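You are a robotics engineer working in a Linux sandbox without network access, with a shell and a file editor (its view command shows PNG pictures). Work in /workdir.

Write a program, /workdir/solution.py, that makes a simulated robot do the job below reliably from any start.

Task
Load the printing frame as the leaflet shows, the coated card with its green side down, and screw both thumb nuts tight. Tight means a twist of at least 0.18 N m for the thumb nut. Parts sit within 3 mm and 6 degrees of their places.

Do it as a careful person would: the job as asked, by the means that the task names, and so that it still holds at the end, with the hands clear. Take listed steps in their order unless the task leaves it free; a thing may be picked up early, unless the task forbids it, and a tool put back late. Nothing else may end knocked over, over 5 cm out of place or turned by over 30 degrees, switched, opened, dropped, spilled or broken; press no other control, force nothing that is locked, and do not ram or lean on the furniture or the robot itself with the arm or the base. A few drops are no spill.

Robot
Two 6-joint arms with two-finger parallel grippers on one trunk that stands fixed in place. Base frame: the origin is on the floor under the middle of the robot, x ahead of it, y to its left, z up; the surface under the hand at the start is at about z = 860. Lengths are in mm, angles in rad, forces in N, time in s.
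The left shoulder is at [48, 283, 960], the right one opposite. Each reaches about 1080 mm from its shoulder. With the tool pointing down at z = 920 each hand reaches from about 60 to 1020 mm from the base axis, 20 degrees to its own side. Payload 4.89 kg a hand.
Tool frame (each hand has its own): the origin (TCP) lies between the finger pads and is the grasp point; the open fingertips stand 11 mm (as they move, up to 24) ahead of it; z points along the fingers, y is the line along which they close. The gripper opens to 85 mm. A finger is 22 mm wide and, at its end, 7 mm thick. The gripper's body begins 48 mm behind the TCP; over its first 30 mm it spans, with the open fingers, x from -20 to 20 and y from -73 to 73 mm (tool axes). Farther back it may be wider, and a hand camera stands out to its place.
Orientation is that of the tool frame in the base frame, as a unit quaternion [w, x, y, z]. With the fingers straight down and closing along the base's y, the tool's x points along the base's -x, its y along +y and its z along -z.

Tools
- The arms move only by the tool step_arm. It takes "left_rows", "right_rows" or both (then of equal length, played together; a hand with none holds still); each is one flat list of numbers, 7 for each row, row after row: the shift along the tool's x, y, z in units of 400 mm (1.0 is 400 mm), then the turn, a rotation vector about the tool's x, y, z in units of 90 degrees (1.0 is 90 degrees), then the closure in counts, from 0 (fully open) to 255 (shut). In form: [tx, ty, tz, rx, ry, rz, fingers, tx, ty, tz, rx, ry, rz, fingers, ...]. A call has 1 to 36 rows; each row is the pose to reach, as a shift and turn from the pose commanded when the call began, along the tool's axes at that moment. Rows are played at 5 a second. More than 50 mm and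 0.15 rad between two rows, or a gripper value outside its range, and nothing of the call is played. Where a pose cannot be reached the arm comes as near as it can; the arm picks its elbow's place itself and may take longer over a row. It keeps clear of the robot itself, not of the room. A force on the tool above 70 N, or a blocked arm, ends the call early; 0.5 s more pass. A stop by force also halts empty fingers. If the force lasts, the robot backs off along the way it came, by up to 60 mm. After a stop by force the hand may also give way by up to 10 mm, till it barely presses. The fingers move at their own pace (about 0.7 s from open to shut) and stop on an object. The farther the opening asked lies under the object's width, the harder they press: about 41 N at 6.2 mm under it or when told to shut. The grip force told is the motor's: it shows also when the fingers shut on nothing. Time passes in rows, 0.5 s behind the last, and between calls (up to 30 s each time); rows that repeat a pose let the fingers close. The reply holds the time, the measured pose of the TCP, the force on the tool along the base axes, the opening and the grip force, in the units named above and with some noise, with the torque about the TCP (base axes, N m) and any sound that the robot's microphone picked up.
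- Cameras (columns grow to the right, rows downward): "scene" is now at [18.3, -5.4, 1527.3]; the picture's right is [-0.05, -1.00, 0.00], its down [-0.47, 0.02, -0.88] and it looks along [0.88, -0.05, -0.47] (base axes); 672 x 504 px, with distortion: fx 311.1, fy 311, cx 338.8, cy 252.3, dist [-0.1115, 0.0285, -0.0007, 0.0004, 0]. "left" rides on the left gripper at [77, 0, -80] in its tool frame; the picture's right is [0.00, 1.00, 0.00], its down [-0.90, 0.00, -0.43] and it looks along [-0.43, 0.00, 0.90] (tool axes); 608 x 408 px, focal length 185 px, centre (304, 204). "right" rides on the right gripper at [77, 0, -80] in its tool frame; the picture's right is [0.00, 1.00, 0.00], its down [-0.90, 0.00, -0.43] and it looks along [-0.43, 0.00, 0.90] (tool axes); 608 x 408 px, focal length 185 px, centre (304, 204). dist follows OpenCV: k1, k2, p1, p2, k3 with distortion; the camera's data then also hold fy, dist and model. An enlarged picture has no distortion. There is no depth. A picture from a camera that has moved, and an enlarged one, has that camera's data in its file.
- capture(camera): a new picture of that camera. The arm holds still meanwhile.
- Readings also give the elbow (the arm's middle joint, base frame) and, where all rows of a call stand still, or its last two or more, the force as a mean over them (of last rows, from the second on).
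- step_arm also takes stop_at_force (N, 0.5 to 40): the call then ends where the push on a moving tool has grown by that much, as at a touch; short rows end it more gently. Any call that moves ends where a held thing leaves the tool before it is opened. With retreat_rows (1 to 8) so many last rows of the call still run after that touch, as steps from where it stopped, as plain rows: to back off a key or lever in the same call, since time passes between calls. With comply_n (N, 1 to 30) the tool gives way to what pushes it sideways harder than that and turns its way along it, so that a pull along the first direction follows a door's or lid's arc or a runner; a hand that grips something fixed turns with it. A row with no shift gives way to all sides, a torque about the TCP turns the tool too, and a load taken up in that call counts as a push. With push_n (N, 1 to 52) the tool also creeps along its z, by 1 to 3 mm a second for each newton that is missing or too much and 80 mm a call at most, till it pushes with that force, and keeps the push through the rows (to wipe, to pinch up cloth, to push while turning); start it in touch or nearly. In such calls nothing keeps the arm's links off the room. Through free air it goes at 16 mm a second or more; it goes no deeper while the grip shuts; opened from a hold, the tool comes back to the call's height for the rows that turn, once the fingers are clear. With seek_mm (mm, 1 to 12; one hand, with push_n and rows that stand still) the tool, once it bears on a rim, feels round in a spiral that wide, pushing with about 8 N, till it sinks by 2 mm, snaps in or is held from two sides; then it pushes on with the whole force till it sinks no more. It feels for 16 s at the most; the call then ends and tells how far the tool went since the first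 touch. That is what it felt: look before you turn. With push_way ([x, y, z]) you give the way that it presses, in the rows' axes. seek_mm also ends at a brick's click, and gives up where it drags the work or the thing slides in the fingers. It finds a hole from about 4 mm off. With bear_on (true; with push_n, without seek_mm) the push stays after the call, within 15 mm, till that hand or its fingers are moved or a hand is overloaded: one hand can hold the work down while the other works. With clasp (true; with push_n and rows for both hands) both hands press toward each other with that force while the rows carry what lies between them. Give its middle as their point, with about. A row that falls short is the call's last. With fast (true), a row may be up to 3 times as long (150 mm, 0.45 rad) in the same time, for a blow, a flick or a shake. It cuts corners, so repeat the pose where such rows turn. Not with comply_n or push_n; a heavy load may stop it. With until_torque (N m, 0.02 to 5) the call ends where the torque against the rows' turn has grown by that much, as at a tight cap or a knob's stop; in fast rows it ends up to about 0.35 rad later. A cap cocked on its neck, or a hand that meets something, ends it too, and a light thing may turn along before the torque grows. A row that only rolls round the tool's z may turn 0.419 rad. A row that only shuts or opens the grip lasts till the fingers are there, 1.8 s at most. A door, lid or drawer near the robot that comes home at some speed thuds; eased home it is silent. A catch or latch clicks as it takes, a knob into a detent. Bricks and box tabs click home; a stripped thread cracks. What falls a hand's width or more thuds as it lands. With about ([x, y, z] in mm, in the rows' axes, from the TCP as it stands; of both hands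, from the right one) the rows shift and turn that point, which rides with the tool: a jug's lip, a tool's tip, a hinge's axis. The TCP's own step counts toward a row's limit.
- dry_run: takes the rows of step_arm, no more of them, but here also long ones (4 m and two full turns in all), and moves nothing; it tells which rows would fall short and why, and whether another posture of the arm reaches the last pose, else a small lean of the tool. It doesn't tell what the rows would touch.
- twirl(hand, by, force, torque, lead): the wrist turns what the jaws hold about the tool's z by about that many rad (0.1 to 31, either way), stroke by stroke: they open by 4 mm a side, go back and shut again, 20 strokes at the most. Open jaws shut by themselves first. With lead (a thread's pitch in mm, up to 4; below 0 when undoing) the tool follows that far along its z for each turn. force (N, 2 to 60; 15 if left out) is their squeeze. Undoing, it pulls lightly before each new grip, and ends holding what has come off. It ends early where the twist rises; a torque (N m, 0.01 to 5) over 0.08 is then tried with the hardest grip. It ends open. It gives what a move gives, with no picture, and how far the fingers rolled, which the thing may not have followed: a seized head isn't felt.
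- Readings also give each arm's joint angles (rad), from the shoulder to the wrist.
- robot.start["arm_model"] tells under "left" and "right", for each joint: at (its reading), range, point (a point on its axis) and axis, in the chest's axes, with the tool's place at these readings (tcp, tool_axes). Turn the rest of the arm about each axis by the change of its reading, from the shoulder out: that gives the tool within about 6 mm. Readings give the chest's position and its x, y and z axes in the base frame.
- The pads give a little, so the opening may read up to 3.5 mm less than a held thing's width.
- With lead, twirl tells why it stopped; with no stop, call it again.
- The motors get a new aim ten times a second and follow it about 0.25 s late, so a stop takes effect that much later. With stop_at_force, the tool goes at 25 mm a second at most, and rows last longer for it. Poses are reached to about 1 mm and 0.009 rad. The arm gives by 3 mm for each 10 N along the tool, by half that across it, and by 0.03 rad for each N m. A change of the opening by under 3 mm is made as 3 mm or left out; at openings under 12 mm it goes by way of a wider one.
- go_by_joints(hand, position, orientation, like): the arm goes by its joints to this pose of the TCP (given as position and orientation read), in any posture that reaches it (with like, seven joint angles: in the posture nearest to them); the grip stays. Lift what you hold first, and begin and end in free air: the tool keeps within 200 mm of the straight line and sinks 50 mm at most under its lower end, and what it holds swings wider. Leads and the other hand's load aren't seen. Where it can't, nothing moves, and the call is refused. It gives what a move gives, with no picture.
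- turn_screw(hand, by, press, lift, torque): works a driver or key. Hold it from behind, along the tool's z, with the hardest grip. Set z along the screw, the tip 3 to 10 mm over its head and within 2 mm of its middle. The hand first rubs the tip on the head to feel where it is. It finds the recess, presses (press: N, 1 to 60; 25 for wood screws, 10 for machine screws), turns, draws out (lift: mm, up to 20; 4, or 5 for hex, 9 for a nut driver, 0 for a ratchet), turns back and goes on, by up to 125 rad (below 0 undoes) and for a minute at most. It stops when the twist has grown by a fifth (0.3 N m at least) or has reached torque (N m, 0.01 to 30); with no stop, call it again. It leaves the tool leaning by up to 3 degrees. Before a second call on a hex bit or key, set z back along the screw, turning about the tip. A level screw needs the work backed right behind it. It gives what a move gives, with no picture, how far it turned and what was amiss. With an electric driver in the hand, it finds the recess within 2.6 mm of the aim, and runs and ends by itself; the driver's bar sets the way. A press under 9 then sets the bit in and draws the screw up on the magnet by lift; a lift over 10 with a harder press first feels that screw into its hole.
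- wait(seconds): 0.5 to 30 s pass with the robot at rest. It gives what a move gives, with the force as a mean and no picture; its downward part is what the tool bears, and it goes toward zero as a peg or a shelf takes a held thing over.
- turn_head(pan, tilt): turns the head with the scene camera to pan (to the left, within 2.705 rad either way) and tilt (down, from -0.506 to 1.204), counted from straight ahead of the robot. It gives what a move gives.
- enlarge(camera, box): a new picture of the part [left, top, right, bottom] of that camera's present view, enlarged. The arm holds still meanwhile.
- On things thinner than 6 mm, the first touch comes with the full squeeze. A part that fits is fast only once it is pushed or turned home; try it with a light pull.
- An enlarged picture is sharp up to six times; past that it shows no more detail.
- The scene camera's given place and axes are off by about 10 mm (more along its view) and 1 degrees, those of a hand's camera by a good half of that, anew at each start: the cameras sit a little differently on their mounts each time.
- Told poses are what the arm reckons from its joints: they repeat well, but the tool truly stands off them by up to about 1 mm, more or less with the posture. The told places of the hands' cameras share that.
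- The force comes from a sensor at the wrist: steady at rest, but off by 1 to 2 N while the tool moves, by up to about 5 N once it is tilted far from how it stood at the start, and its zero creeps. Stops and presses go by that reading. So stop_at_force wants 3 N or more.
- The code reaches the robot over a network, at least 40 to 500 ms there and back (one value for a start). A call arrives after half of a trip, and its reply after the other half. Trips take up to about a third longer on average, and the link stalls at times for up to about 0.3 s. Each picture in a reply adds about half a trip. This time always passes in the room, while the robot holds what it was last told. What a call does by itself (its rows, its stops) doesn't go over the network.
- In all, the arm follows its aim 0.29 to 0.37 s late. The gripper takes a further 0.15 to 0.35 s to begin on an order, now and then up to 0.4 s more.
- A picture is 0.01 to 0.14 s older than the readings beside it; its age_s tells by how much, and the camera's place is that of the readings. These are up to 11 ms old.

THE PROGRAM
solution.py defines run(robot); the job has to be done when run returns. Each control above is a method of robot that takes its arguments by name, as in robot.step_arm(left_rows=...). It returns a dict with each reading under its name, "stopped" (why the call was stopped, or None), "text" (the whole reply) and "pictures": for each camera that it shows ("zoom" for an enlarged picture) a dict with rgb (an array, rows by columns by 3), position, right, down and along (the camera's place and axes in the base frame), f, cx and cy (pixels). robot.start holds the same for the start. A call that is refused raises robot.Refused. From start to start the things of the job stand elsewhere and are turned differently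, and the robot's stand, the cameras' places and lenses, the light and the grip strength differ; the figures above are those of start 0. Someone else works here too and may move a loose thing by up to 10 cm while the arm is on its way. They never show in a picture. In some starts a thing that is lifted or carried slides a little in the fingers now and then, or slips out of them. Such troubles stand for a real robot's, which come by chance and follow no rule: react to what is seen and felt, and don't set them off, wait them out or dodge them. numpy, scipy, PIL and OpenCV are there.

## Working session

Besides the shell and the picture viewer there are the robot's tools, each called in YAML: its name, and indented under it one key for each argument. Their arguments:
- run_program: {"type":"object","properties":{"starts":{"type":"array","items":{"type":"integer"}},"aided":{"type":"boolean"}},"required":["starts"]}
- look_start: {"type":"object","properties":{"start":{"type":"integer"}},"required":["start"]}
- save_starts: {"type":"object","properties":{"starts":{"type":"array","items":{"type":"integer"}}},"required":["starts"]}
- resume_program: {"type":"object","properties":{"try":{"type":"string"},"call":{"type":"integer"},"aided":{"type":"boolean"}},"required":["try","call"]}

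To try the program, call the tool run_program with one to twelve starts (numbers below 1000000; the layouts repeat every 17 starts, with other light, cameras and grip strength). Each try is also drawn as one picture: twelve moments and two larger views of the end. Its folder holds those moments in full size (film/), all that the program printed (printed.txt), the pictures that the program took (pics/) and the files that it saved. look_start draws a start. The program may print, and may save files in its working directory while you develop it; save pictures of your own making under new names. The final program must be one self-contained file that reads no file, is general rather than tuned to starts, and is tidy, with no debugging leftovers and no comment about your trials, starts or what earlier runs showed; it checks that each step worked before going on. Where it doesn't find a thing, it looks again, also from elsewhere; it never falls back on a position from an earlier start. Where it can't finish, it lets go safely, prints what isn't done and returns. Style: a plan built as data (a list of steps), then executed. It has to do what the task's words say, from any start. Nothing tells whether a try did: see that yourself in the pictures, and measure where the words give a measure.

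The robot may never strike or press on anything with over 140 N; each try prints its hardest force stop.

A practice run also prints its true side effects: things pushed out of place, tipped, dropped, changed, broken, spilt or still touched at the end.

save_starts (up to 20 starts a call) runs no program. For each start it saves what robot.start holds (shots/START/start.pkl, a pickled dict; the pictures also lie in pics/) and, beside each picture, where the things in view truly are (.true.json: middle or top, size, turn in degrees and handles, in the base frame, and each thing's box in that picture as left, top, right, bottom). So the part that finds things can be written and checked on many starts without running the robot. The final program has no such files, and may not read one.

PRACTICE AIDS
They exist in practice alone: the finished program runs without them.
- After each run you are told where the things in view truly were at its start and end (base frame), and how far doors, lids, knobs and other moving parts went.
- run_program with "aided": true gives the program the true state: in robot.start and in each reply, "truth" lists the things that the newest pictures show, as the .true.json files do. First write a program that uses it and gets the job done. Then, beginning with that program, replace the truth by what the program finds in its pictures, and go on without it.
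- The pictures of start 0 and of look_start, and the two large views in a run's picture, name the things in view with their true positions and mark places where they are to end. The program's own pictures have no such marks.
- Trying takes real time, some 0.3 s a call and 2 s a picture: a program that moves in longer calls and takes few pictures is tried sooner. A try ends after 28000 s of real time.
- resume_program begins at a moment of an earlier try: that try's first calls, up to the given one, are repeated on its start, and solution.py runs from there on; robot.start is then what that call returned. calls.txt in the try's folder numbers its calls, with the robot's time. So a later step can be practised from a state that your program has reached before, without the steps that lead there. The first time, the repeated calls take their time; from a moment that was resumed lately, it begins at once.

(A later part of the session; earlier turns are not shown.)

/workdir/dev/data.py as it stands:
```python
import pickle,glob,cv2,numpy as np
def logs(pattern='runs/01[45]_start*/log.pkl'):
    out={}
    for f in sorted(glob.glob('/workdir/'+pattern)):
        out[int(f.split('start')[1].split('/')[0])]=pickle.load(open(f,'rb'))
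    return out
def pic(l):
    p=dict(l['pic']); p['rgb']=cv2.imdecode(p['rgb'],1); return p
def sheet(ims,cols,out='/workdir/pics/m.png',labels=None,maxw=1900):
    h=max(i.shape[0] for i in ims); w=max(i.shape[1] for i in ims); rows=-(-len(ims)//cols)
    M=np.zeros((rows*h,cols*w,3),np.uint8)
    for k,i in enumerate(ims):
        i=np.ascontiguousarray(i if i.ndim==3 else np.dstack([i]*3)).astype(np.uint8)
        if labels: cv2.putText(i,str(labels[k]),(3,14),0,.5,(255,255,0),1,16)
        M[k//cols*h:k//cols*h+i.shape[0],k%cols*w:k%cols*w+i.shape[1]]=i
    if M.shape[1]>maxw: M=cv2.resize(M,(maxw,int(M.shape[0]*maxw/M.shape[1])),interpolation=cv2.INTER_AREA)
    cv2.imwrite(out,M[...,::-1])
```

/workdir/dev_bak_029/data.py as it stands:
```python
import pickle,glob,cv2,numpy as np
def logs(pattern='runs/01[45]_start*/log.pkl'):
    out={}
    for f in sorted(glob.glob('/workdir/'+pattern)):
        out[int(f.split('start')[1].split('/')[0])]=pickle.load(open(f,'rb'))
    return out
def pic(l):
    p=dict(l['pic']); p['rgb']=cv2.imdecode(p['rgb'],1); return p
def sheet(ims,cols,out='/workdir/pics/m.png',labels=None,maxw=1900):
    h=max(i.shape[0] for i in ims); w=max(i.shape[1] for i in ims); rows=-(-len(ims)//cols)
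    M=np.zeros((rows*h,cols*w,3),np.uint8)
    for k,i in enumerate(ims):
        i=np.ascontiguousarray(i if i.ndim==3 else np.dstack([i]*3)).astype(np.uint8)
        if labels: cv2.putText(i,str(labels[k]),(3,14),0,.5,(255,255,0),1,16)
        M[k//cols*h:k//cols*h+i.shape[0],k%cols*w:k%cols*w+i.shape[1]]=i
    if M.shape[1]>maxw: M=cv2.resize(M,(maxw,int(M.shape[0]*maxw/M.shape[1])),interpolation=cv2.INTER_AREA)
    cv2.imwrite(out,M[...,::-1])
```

```bash
cmp /workdir/solution.py /workdir/dev/final_033.py && echo same; cd /workdir; grep enlarge runs/034_start217/calls.txt | awk '$2>280{printf "%s@%d ",$1,$2}' | head -c 1800 | fold -w 220; echo; ls -la --time-style=full-iso runs/034_start2*/printed.txt | awk '{print $7,$9}'
```

```text
same
108@289 109@290 111@292 112@294 119@306 120@306 122@311 124@344 130@386 132@389 140@402 143@440 149@481 151@484 159@501 162@539 168@580 170@583 178@600 181@638 187@679 189@682 199@701 202@740 208@781 210@784 220@804 223@
842 229@884 231@887 241@907 244@945 251@988 253@991 261@1008 264@1046 270@1086 272@1089 281@1107 284@1145 290@1186 292@1189 300@1206 303@1244 309@1285 311@1288 323@1312 326@1350 332@1390 334@1393 345@1414 348@1452 354@14
93 356@1496 364@1513 367@1551 373@1591 375@1594 386@1616 389@1654 395@1694 397@1697 406@1715 409@1753 415@1793 417@1797 430@1821 433@1859 439@1900 441@1903 450@1921 453@1959 459@2000 461@2003 469@2020 472@2058 478@2098 4
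80@2101 488@2119 491@2157 497@2198 499@2201 509@2221 512@2259 518@2299 520@2302 530@2322 533@2360 539@2401 541@2404 549@2421 552@2459 562@2481 565@2519 571@2560 573@2563 583@2582 586@2620 592@2661 594@2664 602@2681 605@2
719 611@2759 613@2762 624@2784 627@2822 634@2864 636@2867 647@2888 650@2926 657@2968 659@2971 671@2994 674@3032 680@3073 682@3076 693@3097 696@3135 702@3176 704@3179 712@3196 715@3234 721@3276 723@3279 734@3300 737@3339 
743@3379 745@3382 753@3398 756@3436 762@3477 764@3480 776@3503 779@3541 785@3581 787@3584 795@3601 798@3639 804@3680 806@3682 
17:15:46.602820889 runs/034_start214/printed.txt
17:00:14.202788754 runs/034_start215/printed.txt
17:21:30.006832724 runs/034_start216/printed.txt
22:17:54.851445667 runs/034_start217/printed.txt
17:37:36.570866036 runs/034_start218/printed.txt
17:20:08.214829905 runs/034_start219/printed.txt
17:08:29.458805823 runs/034_start220/printed.txt
17:11:51.486812786 runs/034_start221/printed.txt
```

```bash
cd /workdir; cmp solution.py dev/final_033.py && echo same; ls runs | tail -30; cat dev/w16.py
```

```text
same
029_start2014
029_start25
029_start27
029_start28
029_start30
030_start200
030_start201
030_start202
030_start203
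030_start204
030_start205
030_start206
030_start207
030_start208
030_start209
031_start202
031_start208
032_start208
033_start210
033_start211
033_start212
033_start213
034_start214
034_start215
034_start216
034_start217
034_start218
034_start219
034_start220
034_start221
import sys,glob,cv2,numpy as np
from data import sheet
def files(run):
    calls=[int(l.split()[0]) for l in open(f'/workdir/runs/{run}/calls.txt') if 'enlarge' in l]
    fs=sorted(glob.glob(f'/workdir/runs/{run}/pics/*_zoom.png'))
    assert len(calls)==len(fs),(len(calls),len(fs))
    return dict(zip(calls,fs))
if __name__=='__main__':
    run=sys.argv[1]; ns=[int(x) for x in sys.argv[2:]]; F=files(run)
    sheet([cv2.imread(F[n])[...,::-1] for n in ns],3,labels=ns)
```

```bash
cd /workdir; cat dev/p5_plan.py
```

```text
# ---------------------------------------------------------------- planning

# drop: from how high the part may be let go; entry: how far over the pose it meets what guides it.
Goal = namedtuple("Goal", "cost kind pose drop entry")
# The room left round the fingers when a grip is chosen, and what will do once the part is in the hand.
PLANNED_MARGIN, LEAST_MARGIN = 1.2, -0.6
FLATTEST = -0.3  # the fingers point down by at least this share
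ENDS = (np.eye(4), HALF_TURN)


def kit():
    plate = (56, 84, 3)
    return [Part("glass pane", plate, ("teal",), -12.5),
            Part("negative", (56, 84, 2), ("black", "white"), -10.0, glossy=True),
            Part("coated card", plate, ("cream",), -7.5, wrong_side="green"),
            Part("felt pad", plate, ("red",), -4.5, plain=True),
            Part("pressure back", (56, 84, 6), ("orange",), 0.0, plain=True),
            Part("pressure bar", (20, 134, 4), ("steel",), 5.0, holes=STUD_PLACES, squeeze=FIRM_SQUEEZE,
                 rail=((-14.5, 14.5), (26, 34))),
            Nut("first nut", (26, 26, 15), ("brass",), 23.25, squeeze=FIRM_SQUEEZE),
            Nut("second nut", (26, 26, 15), ("brass",), 23.25, squeeze=FIRM_SQUEEZE)]


class Bench:
    """What is known to stand where, and how a part can get from there to its seat."""

    def __init__(self, hands):
        self.hands = hands
        self.frame = Frame("frame", (92, 140, 18), ("mahogany",))
        self.parts = kit()
        self.nuts = [part for part in self.parts if isinstance(part, Nut)]
        self.misses, self.shoves = [], []  # grips that failed and slides that were tried

    def part(self, name):
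        return next(part for part in self.parts if part.name == name)

    @property
    def studs(self):
        return [self.frame.pose @ shift(y=y) for y in STUD_PLACES]

    def move_frame(self, at):
        """Take a new measure of the frame; what lies on its board goes along."""
        for part in self.parts:
            if part.pose is not None and self.frame.pose is not None:
                part.pose = at @ inverse(self.frame.pose) @ part.pose
        self.frame.pose = at

    def note_rails(self, part):
        on_board = inverse(self.frame.pose) @ part.pose
        if abs(on_board[2, 3] - part.face_height + FRAME_HEIGHT - RAIL_HEIGHT) < 5 and abs(on_board[2, 2]) > 0.99:
            part.home = levelled(on_board)
            part.home[2, 3] = -FRAME_HEIGHT

    def bodies(self, but):
        return [piece for part in self.parts + [self.frame] if part is not but and part.pose is not None
                for piece in carried(part.pose, part.body)]

    def obstacles(self, but):
        rails = [rail for part in self.parts if part.home is not None for rail in carried(part.home, part.rails)]
        return carried(self.frame.pose, [BENCH, BOARD] + rails) + self.bodies(but)

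    def settled(self, part, at):
        """About where a part comes to lie that falls from a pose."""
        if self.frame.pose is None or part is self.frame:
            return at
        ground = height_under(apply(at, part.underside), self.obstacles(part)).mean()
        return shift(z=ground + part.size[2] / 2 + 3 - at[2, 3]) @ levelled(at)

    def is_near_frame(self, at):
        return self.frame.pose is not None and np.linalg.norm((at - self.frame.pose)[:2, 3]) < 100

    def beyond_board(self, points):
        """How far points lie outside the board, not counting the clear bench toward the robot."""
        on_board = apply(inverse(self.frame.pose @ BOARD[0]), points)
        return np.maximum(on_board[..., 0] - BOARD[1][0], abs(on_board[..., 1]) - BOARD[1][1])

    def brass_things(self, but):
        """The studs and the other nut, which a picture may merge with a nut."""
        studs = carried(self.frame.pose, [box((-3, 3), (y - 3, y + 3), (0, STUD_HEIGHT)) for y in STUD_PLACES])
        return studs + [piece for nut in self.nuts if nut is not but and nut.pose is not None
                        for piece in carried(nut.pose, nut.body)]

    def nearest_stud(self, nut):
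        return min(self.studs, key=lambda stud: gap(stud, nut.pose)[0])

    def is_seated(self, part):
        if isinstance(part, Nut):
            error = inverse(self.nearest_stud(part) @ shift(z=part.seat)) @ part.pose
            return np.linalg.norm(error[:2, 3]) < 6 and -10 < error[2, 3] < 6
        error = inverse(self.frame.pose @ shift(z=part.seat)) @ part.pose
        return (np.linalg.norm(error[:2, 3]) < 4 and error[2, 3] < 0.6 * part.entry + 1.4
                and abs((yaw_of(error) + 90) % 180 - 90) < 3 and angle(error[:3, 2], Z) < 0.42 * part.entry)

    def free_place(self, obstacles, room):
        """A bare place on the board in front of the frame, or None."""
        for y in sorted(range(-250, 251, 10), key=abs):
            place = self.frame.pose @ shift(-115, y, -FRAME_HEIGHT)
            if height_under(place[:3, 3], obstacles, room)[0] < place[2, 3] + 1:
                return [place]
        return []

    def seats(self, part):
        """Where the part belongs; a card may also go to the other hand, to be turned over."""
        frame = self.frame.pose
        if isinstance(part, Nut):
            taken = [nut.pose[:3, 3] for nut in self.nuts if nut is not part and nut.pose is not None]
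            return [Goal(0, "seat", stud @ shift(z=part.seat) @ turn(Z, yaw), 5, part.entry)
                    for stud, yaw in product(self.studs, range(0, 360, 15))
                    if all(np.linalg.norm((stud[:3, 3] - other)[:2]) > 10 for other in taken)]
        goals = [Goal(0, "seat", frame @ shift(z=part.seat) @ end, min(part.entry, 11), part.entry)
                 for end in ENDS[:len(part.faces)]]
        if part.wrong_side:
            between = shift(frame[0, 3] - 250, 0, frame[2, 3] + 65)
            goals += [Goal(5, "other hand", between @ turn(X, tilt) @ end, 2, 0) for tilt in (-90, 90) for end in ENDS]
        return goals

    def rests(self, part):
        """The places where a part can be left to be gripped anew."""
        obstacles = self.obstacles(part)
        if isinstance(part, Nut):
            attitudes = ((0, shift(z=-part.HUB_END)), (20, shift(z=part.size[0] / 2) @ turn(Y, -90)))
            return [Goal(cost, "rest", place @ turn(Z, heading) @ attitude @ turn(Z, yaw), 3.5, 0)
                    for place, (cost, attitude) in product(self.free_place(obstacles, 35), attitudes)
                    for heading, yaw in product(range(0, 360, 90 if cost else 360), range(0, 360, 15))]
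        places = [(0, self.frame.pose @ other.home @ shift(z=RAIL_HEIGHT)) for other in self.parts
                  if other.home is not None] + [(20, place) for place in self.free_place(obstacles, 48)]
        goals = []
        for (cost, place), end, (_, side) in product(places, ENDS, part.faces):
            at = place @ shift(z=part.face_height) @ end @ side
            if height_under(apply(at, part.edges[::4, 0]), obstacles, 3.0).max() < place[2, 3] + 1:
                goals.append(Goal(cost + 2 * (end is HALF_TURN), "rest", at, 6, 0))
        return goals

    def choices(self, part):
        """Lists of goals, the better first: the seat, the rests from which a hand gets to the seat, any rest."""
        seats = self.seats(part)
        yield seats
        rests = self.rests(part)
        if not isinstance(part, Nut):
            easy = [grip for grip in part.grips if grip.cost < 2.5]
            yield [rest for rest in rests if self.cheapest_grip(part, rest.pose, self.hands, easy, seats)]
        yield rests

    def fit_hand(self, hand, tool, width, obstacles, margin, limit=np.inf):
        """How far the hand must stay over a pose, and how awkward that pose is; None if it is out of the question."""
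        slant = 3 * (1 + tool[2, 2]) + 12 * max(tool[2, 2] + 0.64, 0) + 10 * abs(tool[2, 1])
        if tool[2, 2] > FLATTEST or slant >= limit or not hand.reaches(tool, shift(z=20) @ tool, spare=6 + 5 * margin):
            return None
        points = apply(tool, hand_points(width))
        heights = points[:, 2] - self.frame.pose[2, 3]
        overhang = np.max(self.beyond_board(points[heights < 90]), initial=0)
        low = points[heights < 35]
        near = [(middle, half) for middle, half in obstacles
                if np.linalg.norm((middle - tool)[:2, 3]) < np.linalg.norm(half) + 160]
        rise, wary_rise = (np.max(height_under(low, near, room) - low[:, 2], initial=0)
                           for room in (margin, margin + 1))
        roll = max(abs(hand.posture(tool)[2]) - 100, 0)
        return rise, 0.3 * wary_rise + 0.05 * overhang + slant + roll / 30

    def best_goal(self, hand, part, grip, goals, obstacles, margin, limit=np.inf):
        """The cheapest goal for a hand that has the part by this grip: (cost, goal or None)."""
        best = (limit, None)
        for goal in goals:
            tool = goal.pose @ grip
            if goal.kind == "other hand" and not offers(hand, tool, goal.pose, part):
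                continue
            fit = self.fit_hand(hand, tool, part.size[0], obstacles, margin, best[0] - goal.cost)
            if fit and fit[0] <= goal.drop - 1.5 * margin and goal.cost + fit[1] < best[0]:
                best = (goal.cost + fit[1], goal)
        return best

    def cheapest_grip(self, part, at, hands, grips, goals):
        """The hand and the grip that best take a part from a pose to a goal, or None; the first hand is preferred."""
        obstacles, best = self.obstacles(part), (np.inf, None)
        least = min((goal.cost for goal in goals), default=0)
        ups = np.reshape([goal.pose[2, :3] for goal in goals], (-1, 3))
        grips = [grip for grip in grips if (ups @ grip.tool[:3, 2] < FLATTEST).any()]
        for grip, hand in product(grips, hands):
            cost, tool = grip.cost + 2 * hands.index(hand), at @ grip.tool
            fit = self.fit_hand(hand, tool, part.size[0], obstacles, PLANNED_MARGIN, best[0] - cost - least)
            if fit and fit[0] <= max(grip.spare - 15 * abs(tool[2, 1]), 0):
                cost += fit[1] + 2 * fit[0] / grip.spare + 2 * sum(max(gap(tool, other)) < 4 for other in self.misses)
                held = inverse(at) @ shift(z=fit[0]) @ tool
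                onward, goal = self.best_goal(hand, part, held, goals, obstacles, PLANNED_MARGIN, best[0] - cost)
                if goal:
                    best = (cost + onward, (hand, grip))
        return best[1]

    def best_grip(self, part, hands, allowed=lambda tool: True):
        """The hand and the grip that bring the part nearest to its seat."""
        sunk = height_under(part.pose[:3, 3], self.obstacles(part), -3.0)[0] + part.face_height - part.pose[2, 3]
        at = shift(z=np.clip(sunk, 0, 3)) @ part.pose
        grips = [grip for grip in part.grips if allowed(at @ grip.tool)]
        for goals in self.choices(part):
            if choice := self.cheapest_grip(part, at, hands, grips, goals):
                return choice
        raise Trouble(f"there is no room to grip the {part.name}")

    def ways_to_flat(self, part):
        """Slides that leave a part lying flat with room for the fingers, best first.

        A good one is short, square to an edge, nowhere uphill, and has not been tried from here before.
        """
        obstacles = self.obstacles(part)
        at = part.pose @ (OVER if part.pose[2, 2] < 0 else np.eye(4))
        half_x, half_y = np.array(part.size[:2]) / 2
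        points, support = apply(at, part.underside), apply(levelled(at), grid(half_x / 2, half_y / 2))
        room = apply(levelled(at), np.vstack([grid(half_x + 4, half_y + 4), grid(half_x + 20, 20)]))
        start = height_under(points, obstacles, 2.0)
        tried = [way for place, way in self.shoves if gap(place, part.pose)[0] < 8]
        ways = []
        for heading in np.arange(0, 360, 22.5):
            heights, climb = start, 0.0
            for distance in range(5, 181, 5):
                way = distance * turn(Z, yaw_of(at) + heading)[:3, 0]
                limits = np.minimum(np.maximum(points[:, 2] + 2.5, start), heights.max())
                heights = height_under(points + way, obstacles, 2.0)
                climb = max(climb, (heights - limits).max())
                if self.beyond_board(at[:3, 3] + way) > 0:
                    break
                if height_under(room + way, obstacles, 2.0).max() < height_under(support + way, obstacles).min() + 1:
                    repeats = sum(angle(way, other) < 30 for other in tried)
                    ways.append((distance * (1.5 if heading % 90 else 1) + 40 * climb + 200 * repeats, way))
                    break
        return [way for _, way in sorted(ways, key=lambda item: item[0])]

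    def best_shove(self, part):
        """Push a part by its rear edge if shut fingers can get at that, else drag it by pressing on its face.

        Returns the hand, its first and last pose, and whether it presses.
        """
        obstacles, outline = self.obstacles(part), apply(part.pose, part.edges[:, 0]) - part.pose[:3, 3]
        for way, pressing in product(self.ways_to_flat(part), (False, True)):
            ahead = unit(way)
            in_line = outline[abs(np.cross(outline, ahead)[:, 2]) < 4]
            behind = in_line[np.argmin(in_line @ ahead - in_line[:, 2])] - 18 * ahead - 8 * Z
            tip, beyond, spare = (part.size[2] / 2 * Z, 4, 1.0) if pressing else (behind, 10, 6.5)
            run = way + beyond * ahead
            for lean, hand, yaw in product((-15, 15, -30), self.hands, (90, -90, 0, 180)):
                tool = (pose(part.pose[:3, 3] + tip) @ pointing_down(np.degrees(np.arctan2(way[1], way[0])) + yaw, lean)
                        @ shift(np.sign(lean) * PAD_HALF, 0, -fingertip_lead(0)))
                fits = [self.fit_hand(hand, pose(run * t) @ tool, 0, obstacles, 0.5) for t in np.linspace(0, 1, 7)]
                if all(fits) and max(fits)[0] < spare:
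                    self.shoves.append((part.pose, way))
                    tool = shift(z=max(fits)[0]) @ tool
                    return hand, tool, pose(run) @ tool, pressing
        raise Trouble(f"the {part.name} is hemmed in")


def offers(hand, tool, at, part):
    """Whether a hand holds an upright card by its upper end, with its right face to the other hand."""
    tips = apply(tool, (0, 0, fingertip_lead(part.size[0])))
    return tips[2] > at[2, 3] + 26 and at[1, 2] * hand.side < 0 and tool[1, 2] * hand.side < 0
```

```bash
cd /workdir; cat dev/p6_job.py
```

```text
# ---------------------------------------------------------------- the job

BENCH_HEIGHT = 860.0
CARRY_HEIGHT, TRANSIT_HEIGHT = BENCH_HEIGHT + 60, BENCH_HEIGHT + 125
SIDES = ((90, 15), (0, -25), (-90, 15), (0, 15))
LOOKOUTS = ((760, 170), (720, -20), (520, 150), (700, 420))
ATTEMPTS, TIME_ALLOWED, DRAG_FORCE = 12, 3600.0, 5.0
PROOF, WEAK_PROOF = 0.72, 0.55
SWEEP = 120
TIGHT = 0.18  # N m
# The torque (N m) asked of each stroke in turn: less as they go on, for fingers that slip on the nut.
TORQUES = [0.28] * 16 + [0.25] * 8 + [0.22] * 8 + [0.2] * 4


class Hand(Arm):
    """An arm with its camera and the part that it holds."""

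    def __init__(self, robot, name, readings):
        super().__init__(robot, name, readings)
        self.lens = robot.start["pictures"][name]
        self.mount = inverse(self.tool) @ camera_pose(self.lens)
        self.correction, self.bench_tone = np.eye(4), 0.0
        self.load = self.hold = None

    @property
    def boxes(self):
        return carried(self.tool, hand_boxes(self.width))

    def look(self, part=None, at=None, border=12.0):
        """A picture of all that the camera sees, or enlarged about a part."""
        size = np.array(self.lens["rgb"].shape[1::-1])
        middle = half = size / 2
        if part:
            points = corners([(at @ place, extent + border) for place, extent in part.body])
            pixels = View(self.lens, self.tool @ self.mount @ self.correction).project(points).clip(0, size)
            half = size / 2 * max(*(np.ptp(pixels, axis=0) / size), 1 / 7)
            middle = np.clip((pixels.min(axis=0) + pixels.max(axis=0)) / 2, half, size - half)
        reply = self.robot.enlarge(camera=self.name, box=[round(n) for n in (*(middle - half), *(middle + half))])
        self.readings.update(reply)
        picture = reply["pictures"]["zoom"]
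        return View(picture, camera_pose(picture) @ self.correction, self.bench_tone, self.boxes)

    def raised(self, tool, height=CARRY_HEIGHT):
        """A tool pose, lifted till the fingers and their load are over a height."""
        solids = hand_boxes(self.width) + (carried(self.hold, self.load.body) if self.load else [])
        return self.within_reach(shift(z=max(height - corners(carried(tool, solids))[:, 2].min(), 0)) @ tool)

    def travel(self, target, **options):
        """Rise, cross over and come down onto the target."""
        distance = np.linalg.norm((target - self.tool)[:2, 3])
        height = CARRY_HEIGHT if self.load or distance < 200 else TRANSIT_HEIGHT
        self.go(self.raised(self.tool, height), self.raised(target, height), target,
                step=30 if self.load else 40, **options)

    def park(self):
        rest = shift(430, 390 * self.side, 1120) @ pointing_down(0)
        if gap(self.tool, rest)[0] > 20:
            self.travel(rest, opening=FULL_OPENING, within=10)

    def grasp(self, part, grip, way):
        """Come in along a way till the fingers are round the part or on what it lies on, and close them."""
        width, target = part.size[0], part.pose @ grip.tool
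        advance = closing_advance(width) * target[:3, 2]
        self.go(pose(advance - (14 + part.size[2]) * way) @ target, opening=width + GRIP_ROOM, within=1.0)
        touched = self.feel(pose(advance) @ target, step=3)
        if (target[:3, 3] + advance - self.tool[:3, 3]) @ way > grip.spare + 3:
            raise Trouble(f"the fingers met something over the {part.name}")
        self.move(pose(-advance * (0.6 if touched else 1)) @ self.tool)
        self.fingers(width - part.squeeze)
        if not self.holds(width):
            raise Trouble(f"the fingers missed the {part.name}")
        self.load, self.hold = part, inverse(self.tool) @ part.pose
        self.hold[1, 3] = 0

    def stroke(self, stud, lean):
        """Tool poses that turn a nut clockwise about its stud, leaning toward the shoulder."""
        tips = pose(stud[:3, 3]) @ shift(z=12 + 0.5 * PAD_HALF * np.sin(np.radians(lean)))
        return [shift(z=yaw / 360 * PITCH) @ tips @ pointing_down(self.heading(stud[:3, 3]) + yaw, -lean)
                @ shift(z=-fingertip_lead(26)) for yaw in np.linspace(SWEEP / 2, -SWEEP / 2, 35)]

    def release(self, way=Z):
        """Open a little and draw back along a way."""
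        self.fingers(min(self.width + GRIP_ROOM, FULL_OPENING))
        self.load = None
        self.go(self.within_reach(pose(45 * way) @ self.tool), step=20)


class Job:
    """The steps of the job, each of which checks its own result."""

    def __init__(self, robot):
        readings = dict(robot.start)
        self.hands = [Hand(robot, name, readings) for name in ("left", "right")]
        self.bench = Bench(self.hands)
        self.strokes = {}

    def use(self, hand):
        """Give a hand the bench to itself."""
        self.hands.sort(key=lambda other: other is not hand)
        self.hands[1].park()
        return hand

    def mind_time(self):
        if self.hands[0].readings["time"] > TIME_ALLOWED:
            raise Trouble("the job has taken too long")

    def hand_near(self, point):
        """The hand at work, unless the point lies well to the other's side."""
        return self.use(self.hands[0] if point[1] * self.hands[0].side > -110 else self.hands[1])

    # ------------------------------------------------------------ looking

    def view_from(self, hand, point, side, height=70):
        """Bring the camera near a point, from one of several sides."""
        yaw, lean = SIDES[side % len(SIDES)]
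        if self.bench.frame.pose is not None:
            board, half = self.bench.frame.pose @ BOARD[0], BOARD[1]
            limits = (-400, 50 - half[1], 10), (half[0] - 50, half[1] - 50, 25)
            point = apply(board, np.clip(apply(inverse(board), point), *limits))
        tool = pose(point + height * Z) @ pointing_down(yaw * hand.side, lean)
        hand.travel(hand.within_reach(tool), opening=FULL_OPENING)

    def calibrate(self, hand, part, at):
        """Learn how the camera sits on the hand by looking at a plate from all sides."""
        views, sightings = [], []
        for side in range(len(SIDES)):
            self.view_from(hand, at[:3, 3], side)
            views.append(hand.look(part, at, 22))
            sightings.append(locate(views[-1], part, at, 25)[0])
        correction, _, error = mount_correction(views, sightings, part)
        if error > 0.5:
            raise Trouble(f"the views of the {part.name} do not agree")
        hand.correction = hand.correction @ correction

    def candidates(self, view, part, margin=np.inf):
        """Places in a wide view that have the part's colour and size, within a margin of the board, best first."""
        yaw = 0 if part.pose is None else yaw_of(part.pose)
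        level = shift(*view.eye[:2], BENCH_HEIGHT + (26 if part is self.bench.frame else 15)) @ turn(Z, yaw)
        swing = 0 if isinstance(part, Nut) else 90
        found = [item for colours, _ in part.faces for item in spot(view, part, colours, level, (300, 300), swing)]
        found = [at for _, at in sorted(found, key=lambda item: -item[0])]
        if self.bench.frame.pose is not None:
            found = [at for at in found if self.bench.beyond_board(at[:3, 3]) < margin]
        if isinstance(part, Nut):
            others = [nut.pose for nut in self.bench.nuts if nut is not part and nut.pose is not None]
            found = [at for at in found if all(gap(at, other)[0] > 22 for other in others)]
        return found[:3]

    def recognise(self, hand, view, part, margin, proof=PROOF):
        """Enlarge the likely places of a wide view until one of them is the part."""
        for guess in self.candidates(view, part, margin):
            guess = self.bench.settled(part, guess)
            try:
                if isinstance(part, Nut):
                    sighting = self.sight_nut(hand, part, guess, 20)
                    at, error, _ = guess_nut([sighting], part, guess[:3, 3])
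                    if error > 0.3 / proof or abs(at - guess)[2, 3] > 18 / proof:
                        continue
                    part.pose = fit_nut([sighting], part, guess, (30, 30, 1, 0.1, 0.1))[0]
                else:
                    self.measure(hand, part, guess, 20, proof)
                return True
            except Trouble:
                pass
        return False

    def lookout(self, hand, x=760, y=170):
        self.use(hand).travel(shift(x, y * hand.side, BENCH_HEIGHT + 200) @ pointing_down(0, -15), opening=FULL_OPENING)
        return hand.look()

    def search(self, part, nearby=False):
        """Look for a part about where it was last, then over the whole bench."""
        for proof in (PROOF, WEAK_PROOF):
            if part.pose is not None and (nearby or proof < PROOF):
                hand = self.hand_near(part.pose[:3, 3])
                for side in range(3):
                    self.view_from(hand, part.pose[:3, 3], side, 130)
                    if self.recognise(hand, hand.look(), part, 90, proof):
                        return
            for hand, (x, y) in product(list(self.hands), LOOKOUTS):
                if self.recognise(hand, self.lookout(hand, x, y), part, 250, proof):
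                    return
        raise Trouble(f"the {part.name} is nowhere to be seen")

    def sight_nut(self, hand, nut, guess, border):
        view = hand.look(nut, guess, border)
        return nut_marks(view, guess[:3, 3], self.bench.bodies(nut), self.bench.brass_things(nut))

    def measure_nut(self, hand, nut, guess, slack):
        at, error = fit_nut([self.sight_nut(hand, nut, guess, 12)], nut, guess, slack)
        if error > 0.7:
            raise Trouble(f"the {nut.name} does not lie as it did")
        nut.pose = at

    def measure(self, hand, part, guess, reach=8.0, proof=PROOF):
        """Update a part's pose from one enlarged picture.  proof: the share of its outline that must fit."""
        if isinstance(part, Nut):
            return self.measure_nut(hand, part, guess, (reach / 5,) * 3 + (reach / 160,) * 2)
        view = hand.look(part, guess, reach + 4)
        others = self.bench.bodies(part) + self.hands[1].boxes
        if part is self.bench.frame:
            at, support = locate_frame(view, part, guess, reach, others)
        else:
            at, support = locate(view, part, guess, reach, others, any(each.load is part for each in self.hands))
        if support < proof:
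            raise Trouble(f"the outline of the {part.name} does not fit")
        if part is self.bench.frame:
            self.bench.move_frame(at)
        else:
            part.pose = at

    def study_nut(self, hand, nut, first_side):
        """Look at a loose nut from several sides until it is clear how it lies."""
        sightings = []
        for side in range(first_side, first_side + len(SIDES)):
            self.view_from(hand, nut.pose[:3, 3], side)
            sightings.append(self.sight_nut(hand, nut, nut.pose, 16))
            if len(sightings) > 1:
                at, error, rival = guess_nut(sightings, nut, nut.pose[:3, 3])
                if error < 0.4 and rival > 1.25 * error or error < 0.5 and len(sightings) == len(SIDES):
                    nut.pose = at
                    return
        raise Trouble(f"it is unclear how the {nut.name} lies")

    def check_frame(self, hand):
        self.measure(hand, self.bench.frame, self.bench.frame.pose, 4, WEAK_PROOF)

    def recheck_frame(self, hand):
        """Measure the frame, also if it has been moved; where the hand hides it, the last measure stands."""
        try:
            self.check_frame(hand)
        except Trouble:
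            self.recognise(hand, hand.look(), self.bench.frame, 90)

    def find(self, part):
        """Measure a part from close by, and the frame if it is near; search for what has gone."""
        for side in range(len(SIDES)):
            self.mind_time()
            missing = part
            try:
                if part.pose is None:
                    self.search(part)
                hand = self.hand_near(part.pose[:3, 3])
                self.view_from(hand, part.pose[:3, 3], side)
                if self.bench.is_near_frame(part.pose):
                    missing = self.bench.frame
                    self.check_frame(hand)
                    missing = part
                if isinstance(part, Nut):
                    return self.study_nut(hand, part, side)
                return self.measure(hand, part, part.pose, 12, PROOF if side < 2 else WEAK_PROOF)
            except Trouble as trouble:
                print(f"Looking again: {trouble}.")
                self.search(missing, nearby=side % 2 == 0)
        raise Trouble(f"the {part.name} cannot be made out")

    def survey(self):
        """Set up each hand's camera and find the frame and the parts."""
        bench = self.bench
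        for hand in list(self.hands):
            for attempt in range(3):
                view = self.lookout(hand, 760 - 50 * attempt)
                _, rgb, seen = view.plan_view(shift(700, 0, BENCH_HEIGHT), 250, 400, 5)
                hand.bench_tone = view.bench_tone = np.median(tones(rgb[seen]), axis=0)
                plates = [(part, at) for part in map(bench.part, ("coated card", "felt pad", "pressure back"))
                          for at in self.candidates(view, part)[:1]]
                plates.sort(key=lambda plate: np.linalg.norm(plate[1][:3, 3] - view.eye))
                try:
                    if plates:
                        self.calibrate(hand, *plates[attempt % len(plates)])
                        break
                except Trouble as trouble:
                    print(f"Looking again: {trouble}.")
            else:
                raise Trouble(f"the {hand.name} camera found no plate to be set up on")
            view = self.lookout(hand)
            for part in [bench.frame] + bench.parts:
                if part.pose is None or part.pose[1, 3] * hand.side > 0 and not isinstance(part, Nut):
                    self.recognise(hand, view, part, 60, WEAK_PROOF if part is bench.frame else PROOF)
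                if bench.frame.pose is None:
                    break
        for part in [bench.frame] + bench.parts:
            if part.pose is None:
                self.search(part)
            if type(part) is Part:
                bench.note_rails(part)

    # ------------------------------------------------------------ moving parts

    def shove(self, part):
        """Slide a part that cannot be gripped to a flat, open place."""
        hand, start, end, pressing = self.bench.best_shove(part)
        self.use(hand).travel(shift(z=20) @ start, opening=0, within=1.0)
        touched = hand.feel(shift(z=-5 * pressing) @ start)
        way = (end - start)[:3, 3]
        if touched and pressing:
            hand.move(pose(way) @ hand.tool, step=4, push_n=DRAG_FORCE, push_way=(-start[2, :3]).tolist())
        else:
            hand.feel(pose(way + 0.5 * touched * Z) @ hand.tool, step=4)
        hand.move(hand.raised(hand.tool), step=20)
        part.pose = self.bench.settled(part, pose(0.7 * way) @ part.pose)

    def pick_up(self, part, hand, grip):
        self.use(hand).travel(hand.within_reach(shift(z=45) @ part.pose @ grip.tool), opening=FULL_OPENING)
        if self.bench.is_near_frame(part.pose):
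            self.recheck_frame(hand)
        before = part.pose
        self.measure(hand, part, part.pose, 8, WEAK_PROOF)
        if gap(before, part.pose)[0] > 1.5 or gap(before, part.pose)[1] > 3:
            _, grip = self.bench.best_grip(part, [hand])
            hand.travel(hand.within_reach(shift(z=45) @ part.pose @ grip.tool))
        closing = (part.pose @ grip.tool)[:3, 1]
        try:
            hand.grasp(part, grip, unit(closing[2] * closing - Z))
        except Trouble:
            self.bench.misses.append(part.pose @ grip.tool)
            raise
        return hand

    def check_hold(self, hand):
        """Measure how the part sits in the fingers; where the picture does not tell, the last measure stands."""
        part = hand.load
        if not hand.holds(part.size[0]):
            raise Trouble(f"the {part.name} has left the fingers")
        for reach, proof in ((8, PROOF), (25, PROOF), (8, WEAK_PROOF)):
            try:
                self.measure(hand, part, hand.tool @ hand.hold, reach, proof)
                hand.hold = inverse(hand.tool) @ part.pose
                return
            except Trouble as trouble:
                print(f"Looking again: {trouble}.")

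    def goal_for(self, hand, preferred=lambda goal: False):
        """Where the part in the hand is to go: to a preferred goal if the hand can get it there."""
        part, bench = hand.load, self.bench
        for goals in chain([filter(preferred, bench.seats(part) + bench.rests(part))], bench.choices(part)):
            _, goal = bench.best_goal(hand, part, inverse(hand.hold), goals, bench.obstacles(part), LEAST_MARGIN)
            if goal:
                return goal
        raise Trouble(f"there is no place for the {part.name}")

    def hand_over(self, giver, goal):
        """Hold the card upright and let the other hand take it from its other face."""
        part, taker = giver.load, self.hands[1]
        giver.travel(goal.pose @ inverse(giver.hold))
        part.pose = giver.tool @ giver.hold
        _, grip = self.bench.best_grip(part, [taker], lambda tool: tool[:3, 2] @ part.pose[:3, 2] < 0
                                       and tool[2, 3] < part.pose[2, 3] + 16)
        taker.travel(part.pose @ shift(z=55) @ grip.tool, opening=FULL_OPENING)
        self.hands.reverse()
        self.measure(taker, part, part.pose, 12, WEAK_PROOF)
        taker.grasp(part, grip, -part.pose[:3, 2])
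        giver.release(-giver.tool[:3, 2])
        return self.use(taker)

    def deliver(self, hand):
        """Bring the part in the hand to its seat, or as far toward it as this grip allows."""
        goal, close = self.goal_for(hand), False
        for _ in range(8):
            if goal.kind == "other hand":
                hand = self.hand_over(hand, goal)
                goal, close = self.goal_for(hand), False
                continue
            above = shift(z=goal.entry + 7) @ goal.pose @ inverse(hand.hold)
            if close:
                hand.go(above, step=15)
            else:
                hand.travel(hand.raised(shift(z=3) @ above))
            self.check_hold(hand)
            if goal.kind == "seat":
                self.recheck_frame(hand)
            aim, was_close = goal.pose, close
            goal = self.goal_for(hand, lambda other: max(gap(other.pose, aim)) < 7)
            close = max(gap(goal.pose, aim)) < 7
            if was_close and close:
                if self.lower(hand, goal):
                    return
                print(f"Setting the {hand.load.name} aside: it does not go into its place.")
                goal, close = self.goal_for(hand, lambda other: other.kind == "rest"), False
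        raise Trouble(f"the {hand.load.name} cannot be set down")

    def lower(self, hand, goal):
        """Feel the part down and let it go.  Returns whether it went in.

        A stop on the rim of its place may be a mere graze; if it stops there again, try a little to each side.
        """
        part, target = hand.load, goal.pose @ inverse(hand.hold)
        low_enough = min(goal.drop + 1, goal.entry - 0.7) if goal.kind == "seat" else np.inf
        for aside in honeycomb(part.aim_error):
            hand.go(shift(*aside, goal.entry + 4) @ target, within=0.6)
            for _ in range(4):
                height = hand.tool[2, 3]
                hand.feel(shift(*aside, -1.5) @ target)
                if not hand.holds(part.size[0]):
                    raise Trouble(f"the {part.name} has left the fingers")
                if hand.tool[2, 3] - target[2, 3] < low_enough:
                    hand.move(shift(z=0.7) @ hand.tool)
                    part.pose = goal.pose
                    hand.release()
                    return True
                if height - hand.tool[2, 3] < 0.8:
                    break
            hand.move(shift(z=4) @ hand.tool)
        return False

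    def let_go(self):
        """Set down whatever is held and draw the hands back."""
        for hand in self.hands:
            if hand.load:
                hand.load.pose = self.bench.settled(hand.load, hand.tool @ hand.hold)
                if hand.holds(hand.load.size[0]):
                    hand.feel(shift(z=BENCH_HEIGHT - hand.tool[2, 3]) @ hand.tool, step=4)
            if hand.tool[2, 3] < TRANSIT_HEIGHT + 30:
                hand.release(Z if hand.tool[2, 2] < -0.6 else -hand.tool[:3, 2])
            hand.load = None

    def put_in_place(self, name):
        part = self.bench.part(name)
        for _ in range(5):
            self.find(part)
            if self.bench.is_seated(part):
                return
            try:
                hand, grip = self.bench.best_grip(part, self.hands)
            except Trouble:
                self.shove(part)
            else:
                self.deliver(self.pick_up(part, hand, grip))
        raise Trouble(f"the {name} is still not in its place")

    # ------------------------------------------------------------ screwing

    def best_stroke(self, nut):
        """The hand that turns a nut with the least lean, and the poses of its stroke."""
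        for lean, hand in product(range(0, 26, 2), self.hands):
            stroke = hand.stroke(self.bench.nearest_stud(nut), lean)
            if hand.reaches(*stroke, spare=8):
                return hand, stroke
        raise Trouble(f"the {nut.name} is out of reach")

    def inspect_nut(self, nut):
        """Make sure that a nut is on its stud and plan its strokes.  Returns the gap under its hub."""
        bench, (hand, stroke) = self.bench, self.best_stroke(nut)
        self.use(hand).travel(hand.within_reach(shift(z=30) @ stroke[0]), opening=FULL_OPENING)
        try:
            self.check_frame(hand)
            stud = bench.nearest_stud(nut)
            self.measure_nut(hand, nut, stud @ shift(z=nut.pose[2, 3] - stud[2, 3]), (0.1, 0.1, 5, 0.01, 0.01))
        except Trouble as trouble:
            print(f"Looking again: {trouble}.")
            self.strokes.pop(nut, None)
            self.put_in_place(nut.name)
        self.strokes.setdefault(nut, self.best_stroke(nut))
        return nut.pose[2, 3] - bench.frame.pose[2, 3] - nut.seat + FREE_THREAD

    def seize_nut(self, nut, opening):
        """Close on a nut at the start of its stroke.  Returns the hand, the stroke and the wrist's loads before."""
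        self.mind_time()
        hand, stroke = self.strokes.pop(nut)
        if gap(hand.tool, stroke[0])[0] < 20:
            hand.go(stroke[0], step_angle=20, fast=True, within=1.0)
        else:
            self.use(hand).travel(shift(z=22) @ stroke[0], opening=nut.size[0] + GRIP_ROOM, within=1.0)
            if hand.feel(stroke[0], force=5, step=4):
                raise Trouble(f"the fingers met something at the {nut.name}")
        force, moment = hand.force, hand.moment
        hand.fingers(opening)
        if not hand.holds(nut.size[0]):
            raise Trouble(f"the fingers missed the {nut.name}")
        return hand, stroke, force, moment

    def twist(self, nut, torque, opening, fast=False):
        """Make one stroke on a nut.  Returns how far it turned before it resisted with that torque.

        The next stroke is shifted the way that the nut pulled the hand, so that the board is not dragged.
        """
        hand, stroke, unloaded, _ = self.seize_nut(nut, opening)
        first_force = hand.force
        rows = [(tool, opening) for tool in (stroke[4::5] if fast else stroke[1:])]
        stopped = hand.play(rows, until_torque=torque, fast=fast)
        pull, turned = (first_force + hand.force) / 2 - unloaded, gap(stroke[0], hand.tool)[1]
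        hand.fingers(nut.size[0] + GRIP_ROOM)
        if stopped and "torque" not in stopped:
            raise Trouble(f"the stroke on the {nut.name} was {stopped}")
        self.strokes[nut] = hand, [shift(*np.clip(ARM_GIVE * pull[:2], -1, 1)) @ tool for tool in stroke]
        return turned if stopped else np.inf

    def prove_tight(self, nut):
        """Wind the hand up on a nut in small steps and read the twist that the nut bears at rest."""
        hand, stroke, _, unloaded = self.seize_nut(nut, 0)
        borne = 0.0
        for tool in stroke[2:15:2]:
            stopped = hand.play([(tool, 0)])
            borne = max(borne, (hand.moment - unloaded)[2])
            if stopped or borne > 1.3 * TIGHT:
                break
        hand.fingers(nut.size[0] + GRIP_ROOM)
        self.strokes[nut] = hand, stroke
        print(f"The {nut.name} bears a twist of {borne:.2f} N m.")
        if borne < 1.1 * TIGHT:
            raise Trouble(f"the {nut.name} is not surely tight")

    def run_down(self, name):
        """Turn a nut down until it is just clear of the bar."""
        nut = self.bench.part(name)
        for _ in range(5):
            clear = min(self.inspect_nut(nut), FREE_THREAD)
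            if clear < 2.5:
                return
            for _ in range(int((clear - 1) / PITCH * 360 / SWEEP)):
                if self.twist(nut, 0.15, nut.size[0] - SQUEEZE, fast=True) < np.inf:
                    break
        raise Trouble(f"the {nut.name} does not go down its stud")

    def tighten(self):
        """Tighten the nuts by turns, so that the bar stays level, until neither gives any more."""
        nuts = self.bench.nuts
        for nut in nuts:
            if nut not in self.strokes:
                self.inspect_nut(nut)
        firm = {}
        for torque, nut in zip(TORQUES, cycle(nuts)):
            firm[nut] = self.twist(nut, torque, 0) < 40
            if sum(firm.values()) == len(nuts):
                break
        else:
            raise Trouble("the nuts do not get tight")
        for nut in nuts:
            self.prove_tight(nut)
        if sum(map(self.inspect_nut, nuts)) > 4:
            raise Trouble("a nut is stuck before it bears on the bar")

    def clear_away(self):
        for hand in self.hands:
            hand.park()


PLAN = [
    ("find the frame and the parts", Job.survey),
    ("lay in the glass pane", Job.put_in_place, "glass pane"),
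    ("lay in the negative", Job.put_in_place, "negative"),
    ("lay in the coated card, green side down", Job.put_in_place, "coated card"),
    ("lay in the felt pad", Job.put_in_place, "felt pad"),
    ("lay in the pressure back", Job.put_in_place, "pressure back"),
    ("put the pressure bar over the studs", Job.put_in_place, "pressure bar"),
    ("set the first nut on a stud", Job.put_in_place, "first nut"),
    ("run the first nut down", Job.run_down, "first nut"),
    ("set the second nut on a stud", Job.put_in_place, "second nut"),
    ("run the second nut down", Job.run_down, "second nut"),
    ("tighten both nuts", Job.tighten),
    ("take the hands clear", Job.clear_away),
]


def run(robot):
    job = Job(robot)

    def succeeds(action, *arguments):
        try:
            action(job, *arguments)
            return True
        except (Trouble, robot.Refused, ValueError) as trouble:
            print(f"Setback: {trouble}.")
            return False

    for index, (description, *step) in enumerate(PLAN):
        for _ in range(ATTEMPTS):
            if succeeds(*step):
                print(f"Done: {description}.")
                break
            succeeds(Job.let_go)
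        else:
            succeeds(Job.clear_away)
            print(f"Not done: {'; '.join(entry[0] for entry in PLAN[index:])}.")
            return
```

```bash
cd /workdir/dev; head -60 ../runs/034_start217/printed.txt; sed -n 110,175p ../runs/034_start217/calls.txt | cut -c1-200; python w16.py 034_start217 119 120 122 124 130 132 140 143; ls ../runs/034_start217; nproc
```

```text
Done: find the frame and the parts.
Done: lay in the glass pane.
Done: lay in the negative.
Done: lay in the coated card, green side down.
Setback: the felt pad is still not in its place.
Setback: the felt pad is still not in its place.
Setback: the felt pad is still not in its place.
Setback: the felt pad is still not in its place.
Setback: the fingers missed the felt pad.
Setback: the felt pad is still not in its place.
Setback: the felt pad is still not in its place.
Setback: the job has taken too long.
Setback: the job has taken too long.
Setback: the job has taken too long.
Setback: the job has taken too long.
Setback: the job has taken too long.
Not done: lay in the felt pad; lay in the pressure back; put the pressure bar over the studs; set the first nut on a stud; run the first nut down; set the second nut on a stud; run the second nut down; tighten both nuts; take the hands clear.
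110 292.5 s step_arm
111 292.9 s enlarge
112 294.1 s enlarge
113 295.9 s step_arm
114 298.3 s step_arm
115 299.8 s step_arm
116 301.4 s step_arm
117 303.2 s step_arm
118 305.7 s step_arm
119 306.1 s enlarge
120 306.8 s enlarge
121 311.2 s step_arm
122 311.6 s enlarge
123 343.8 s step_arm
124 344.3 s enlarge
125 346.4 s step_arm
126 348.8 s step_arm
127 350.2 s step_arm
128 351.9 s step_arm
129 385.5 s step_arm
130 386.0 s enlarge
131 388.9 s step_arm
132 389.3 s enlarge
133 391.6 s step_arm
134 393.0 s step_arm
135 394.7 s step_arm
136 396.1 s step_arm
137 397.8 s step_arm
138 399.7 s step_arm
139 401.8 s step_arm
140 402.1 s enlarge
141 437.8 s step_arm
142 439.9 s step_arm
143 440.2 s enlarge
144 443.3 s step_arm
145 445.7 s step_arm
146 447.2 s step_arm
147 449.0 s step_arm
148 481.2 s step_arm
149 481.9 s enlarge
150 484.4 s step_arm
151 484.7 s enlarge
152 486.8 s step_arm
153 488.6 s step_arm
154 490.1 s step_arm
155 491.7 s step_arm
156 493.5 s step_arm
157 499.1 s step_arm
158 501.1 s step_arm
159 501.5 s enlarge
160 537.1 s step_arm
161 539.2 s step_arm
162 539.5 s enlarge
163 542.3 s step_arm
164 544.7 s step_arm
165 546.3 s step_arm
166 547.9 s step_arm
167 580.0 s step_arm
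168 580.7 s enlarge
169 583.3 s step_arm
170 583.6 s enlarge
171 585.8 s step_arm
172 587.4 s step_arm
173 588.8 s step_arm
174 590.3 s step_arm
175 592.1 s step_arm
calls.txt
film
film.png
pics
printed.txt
solution.py
2
```

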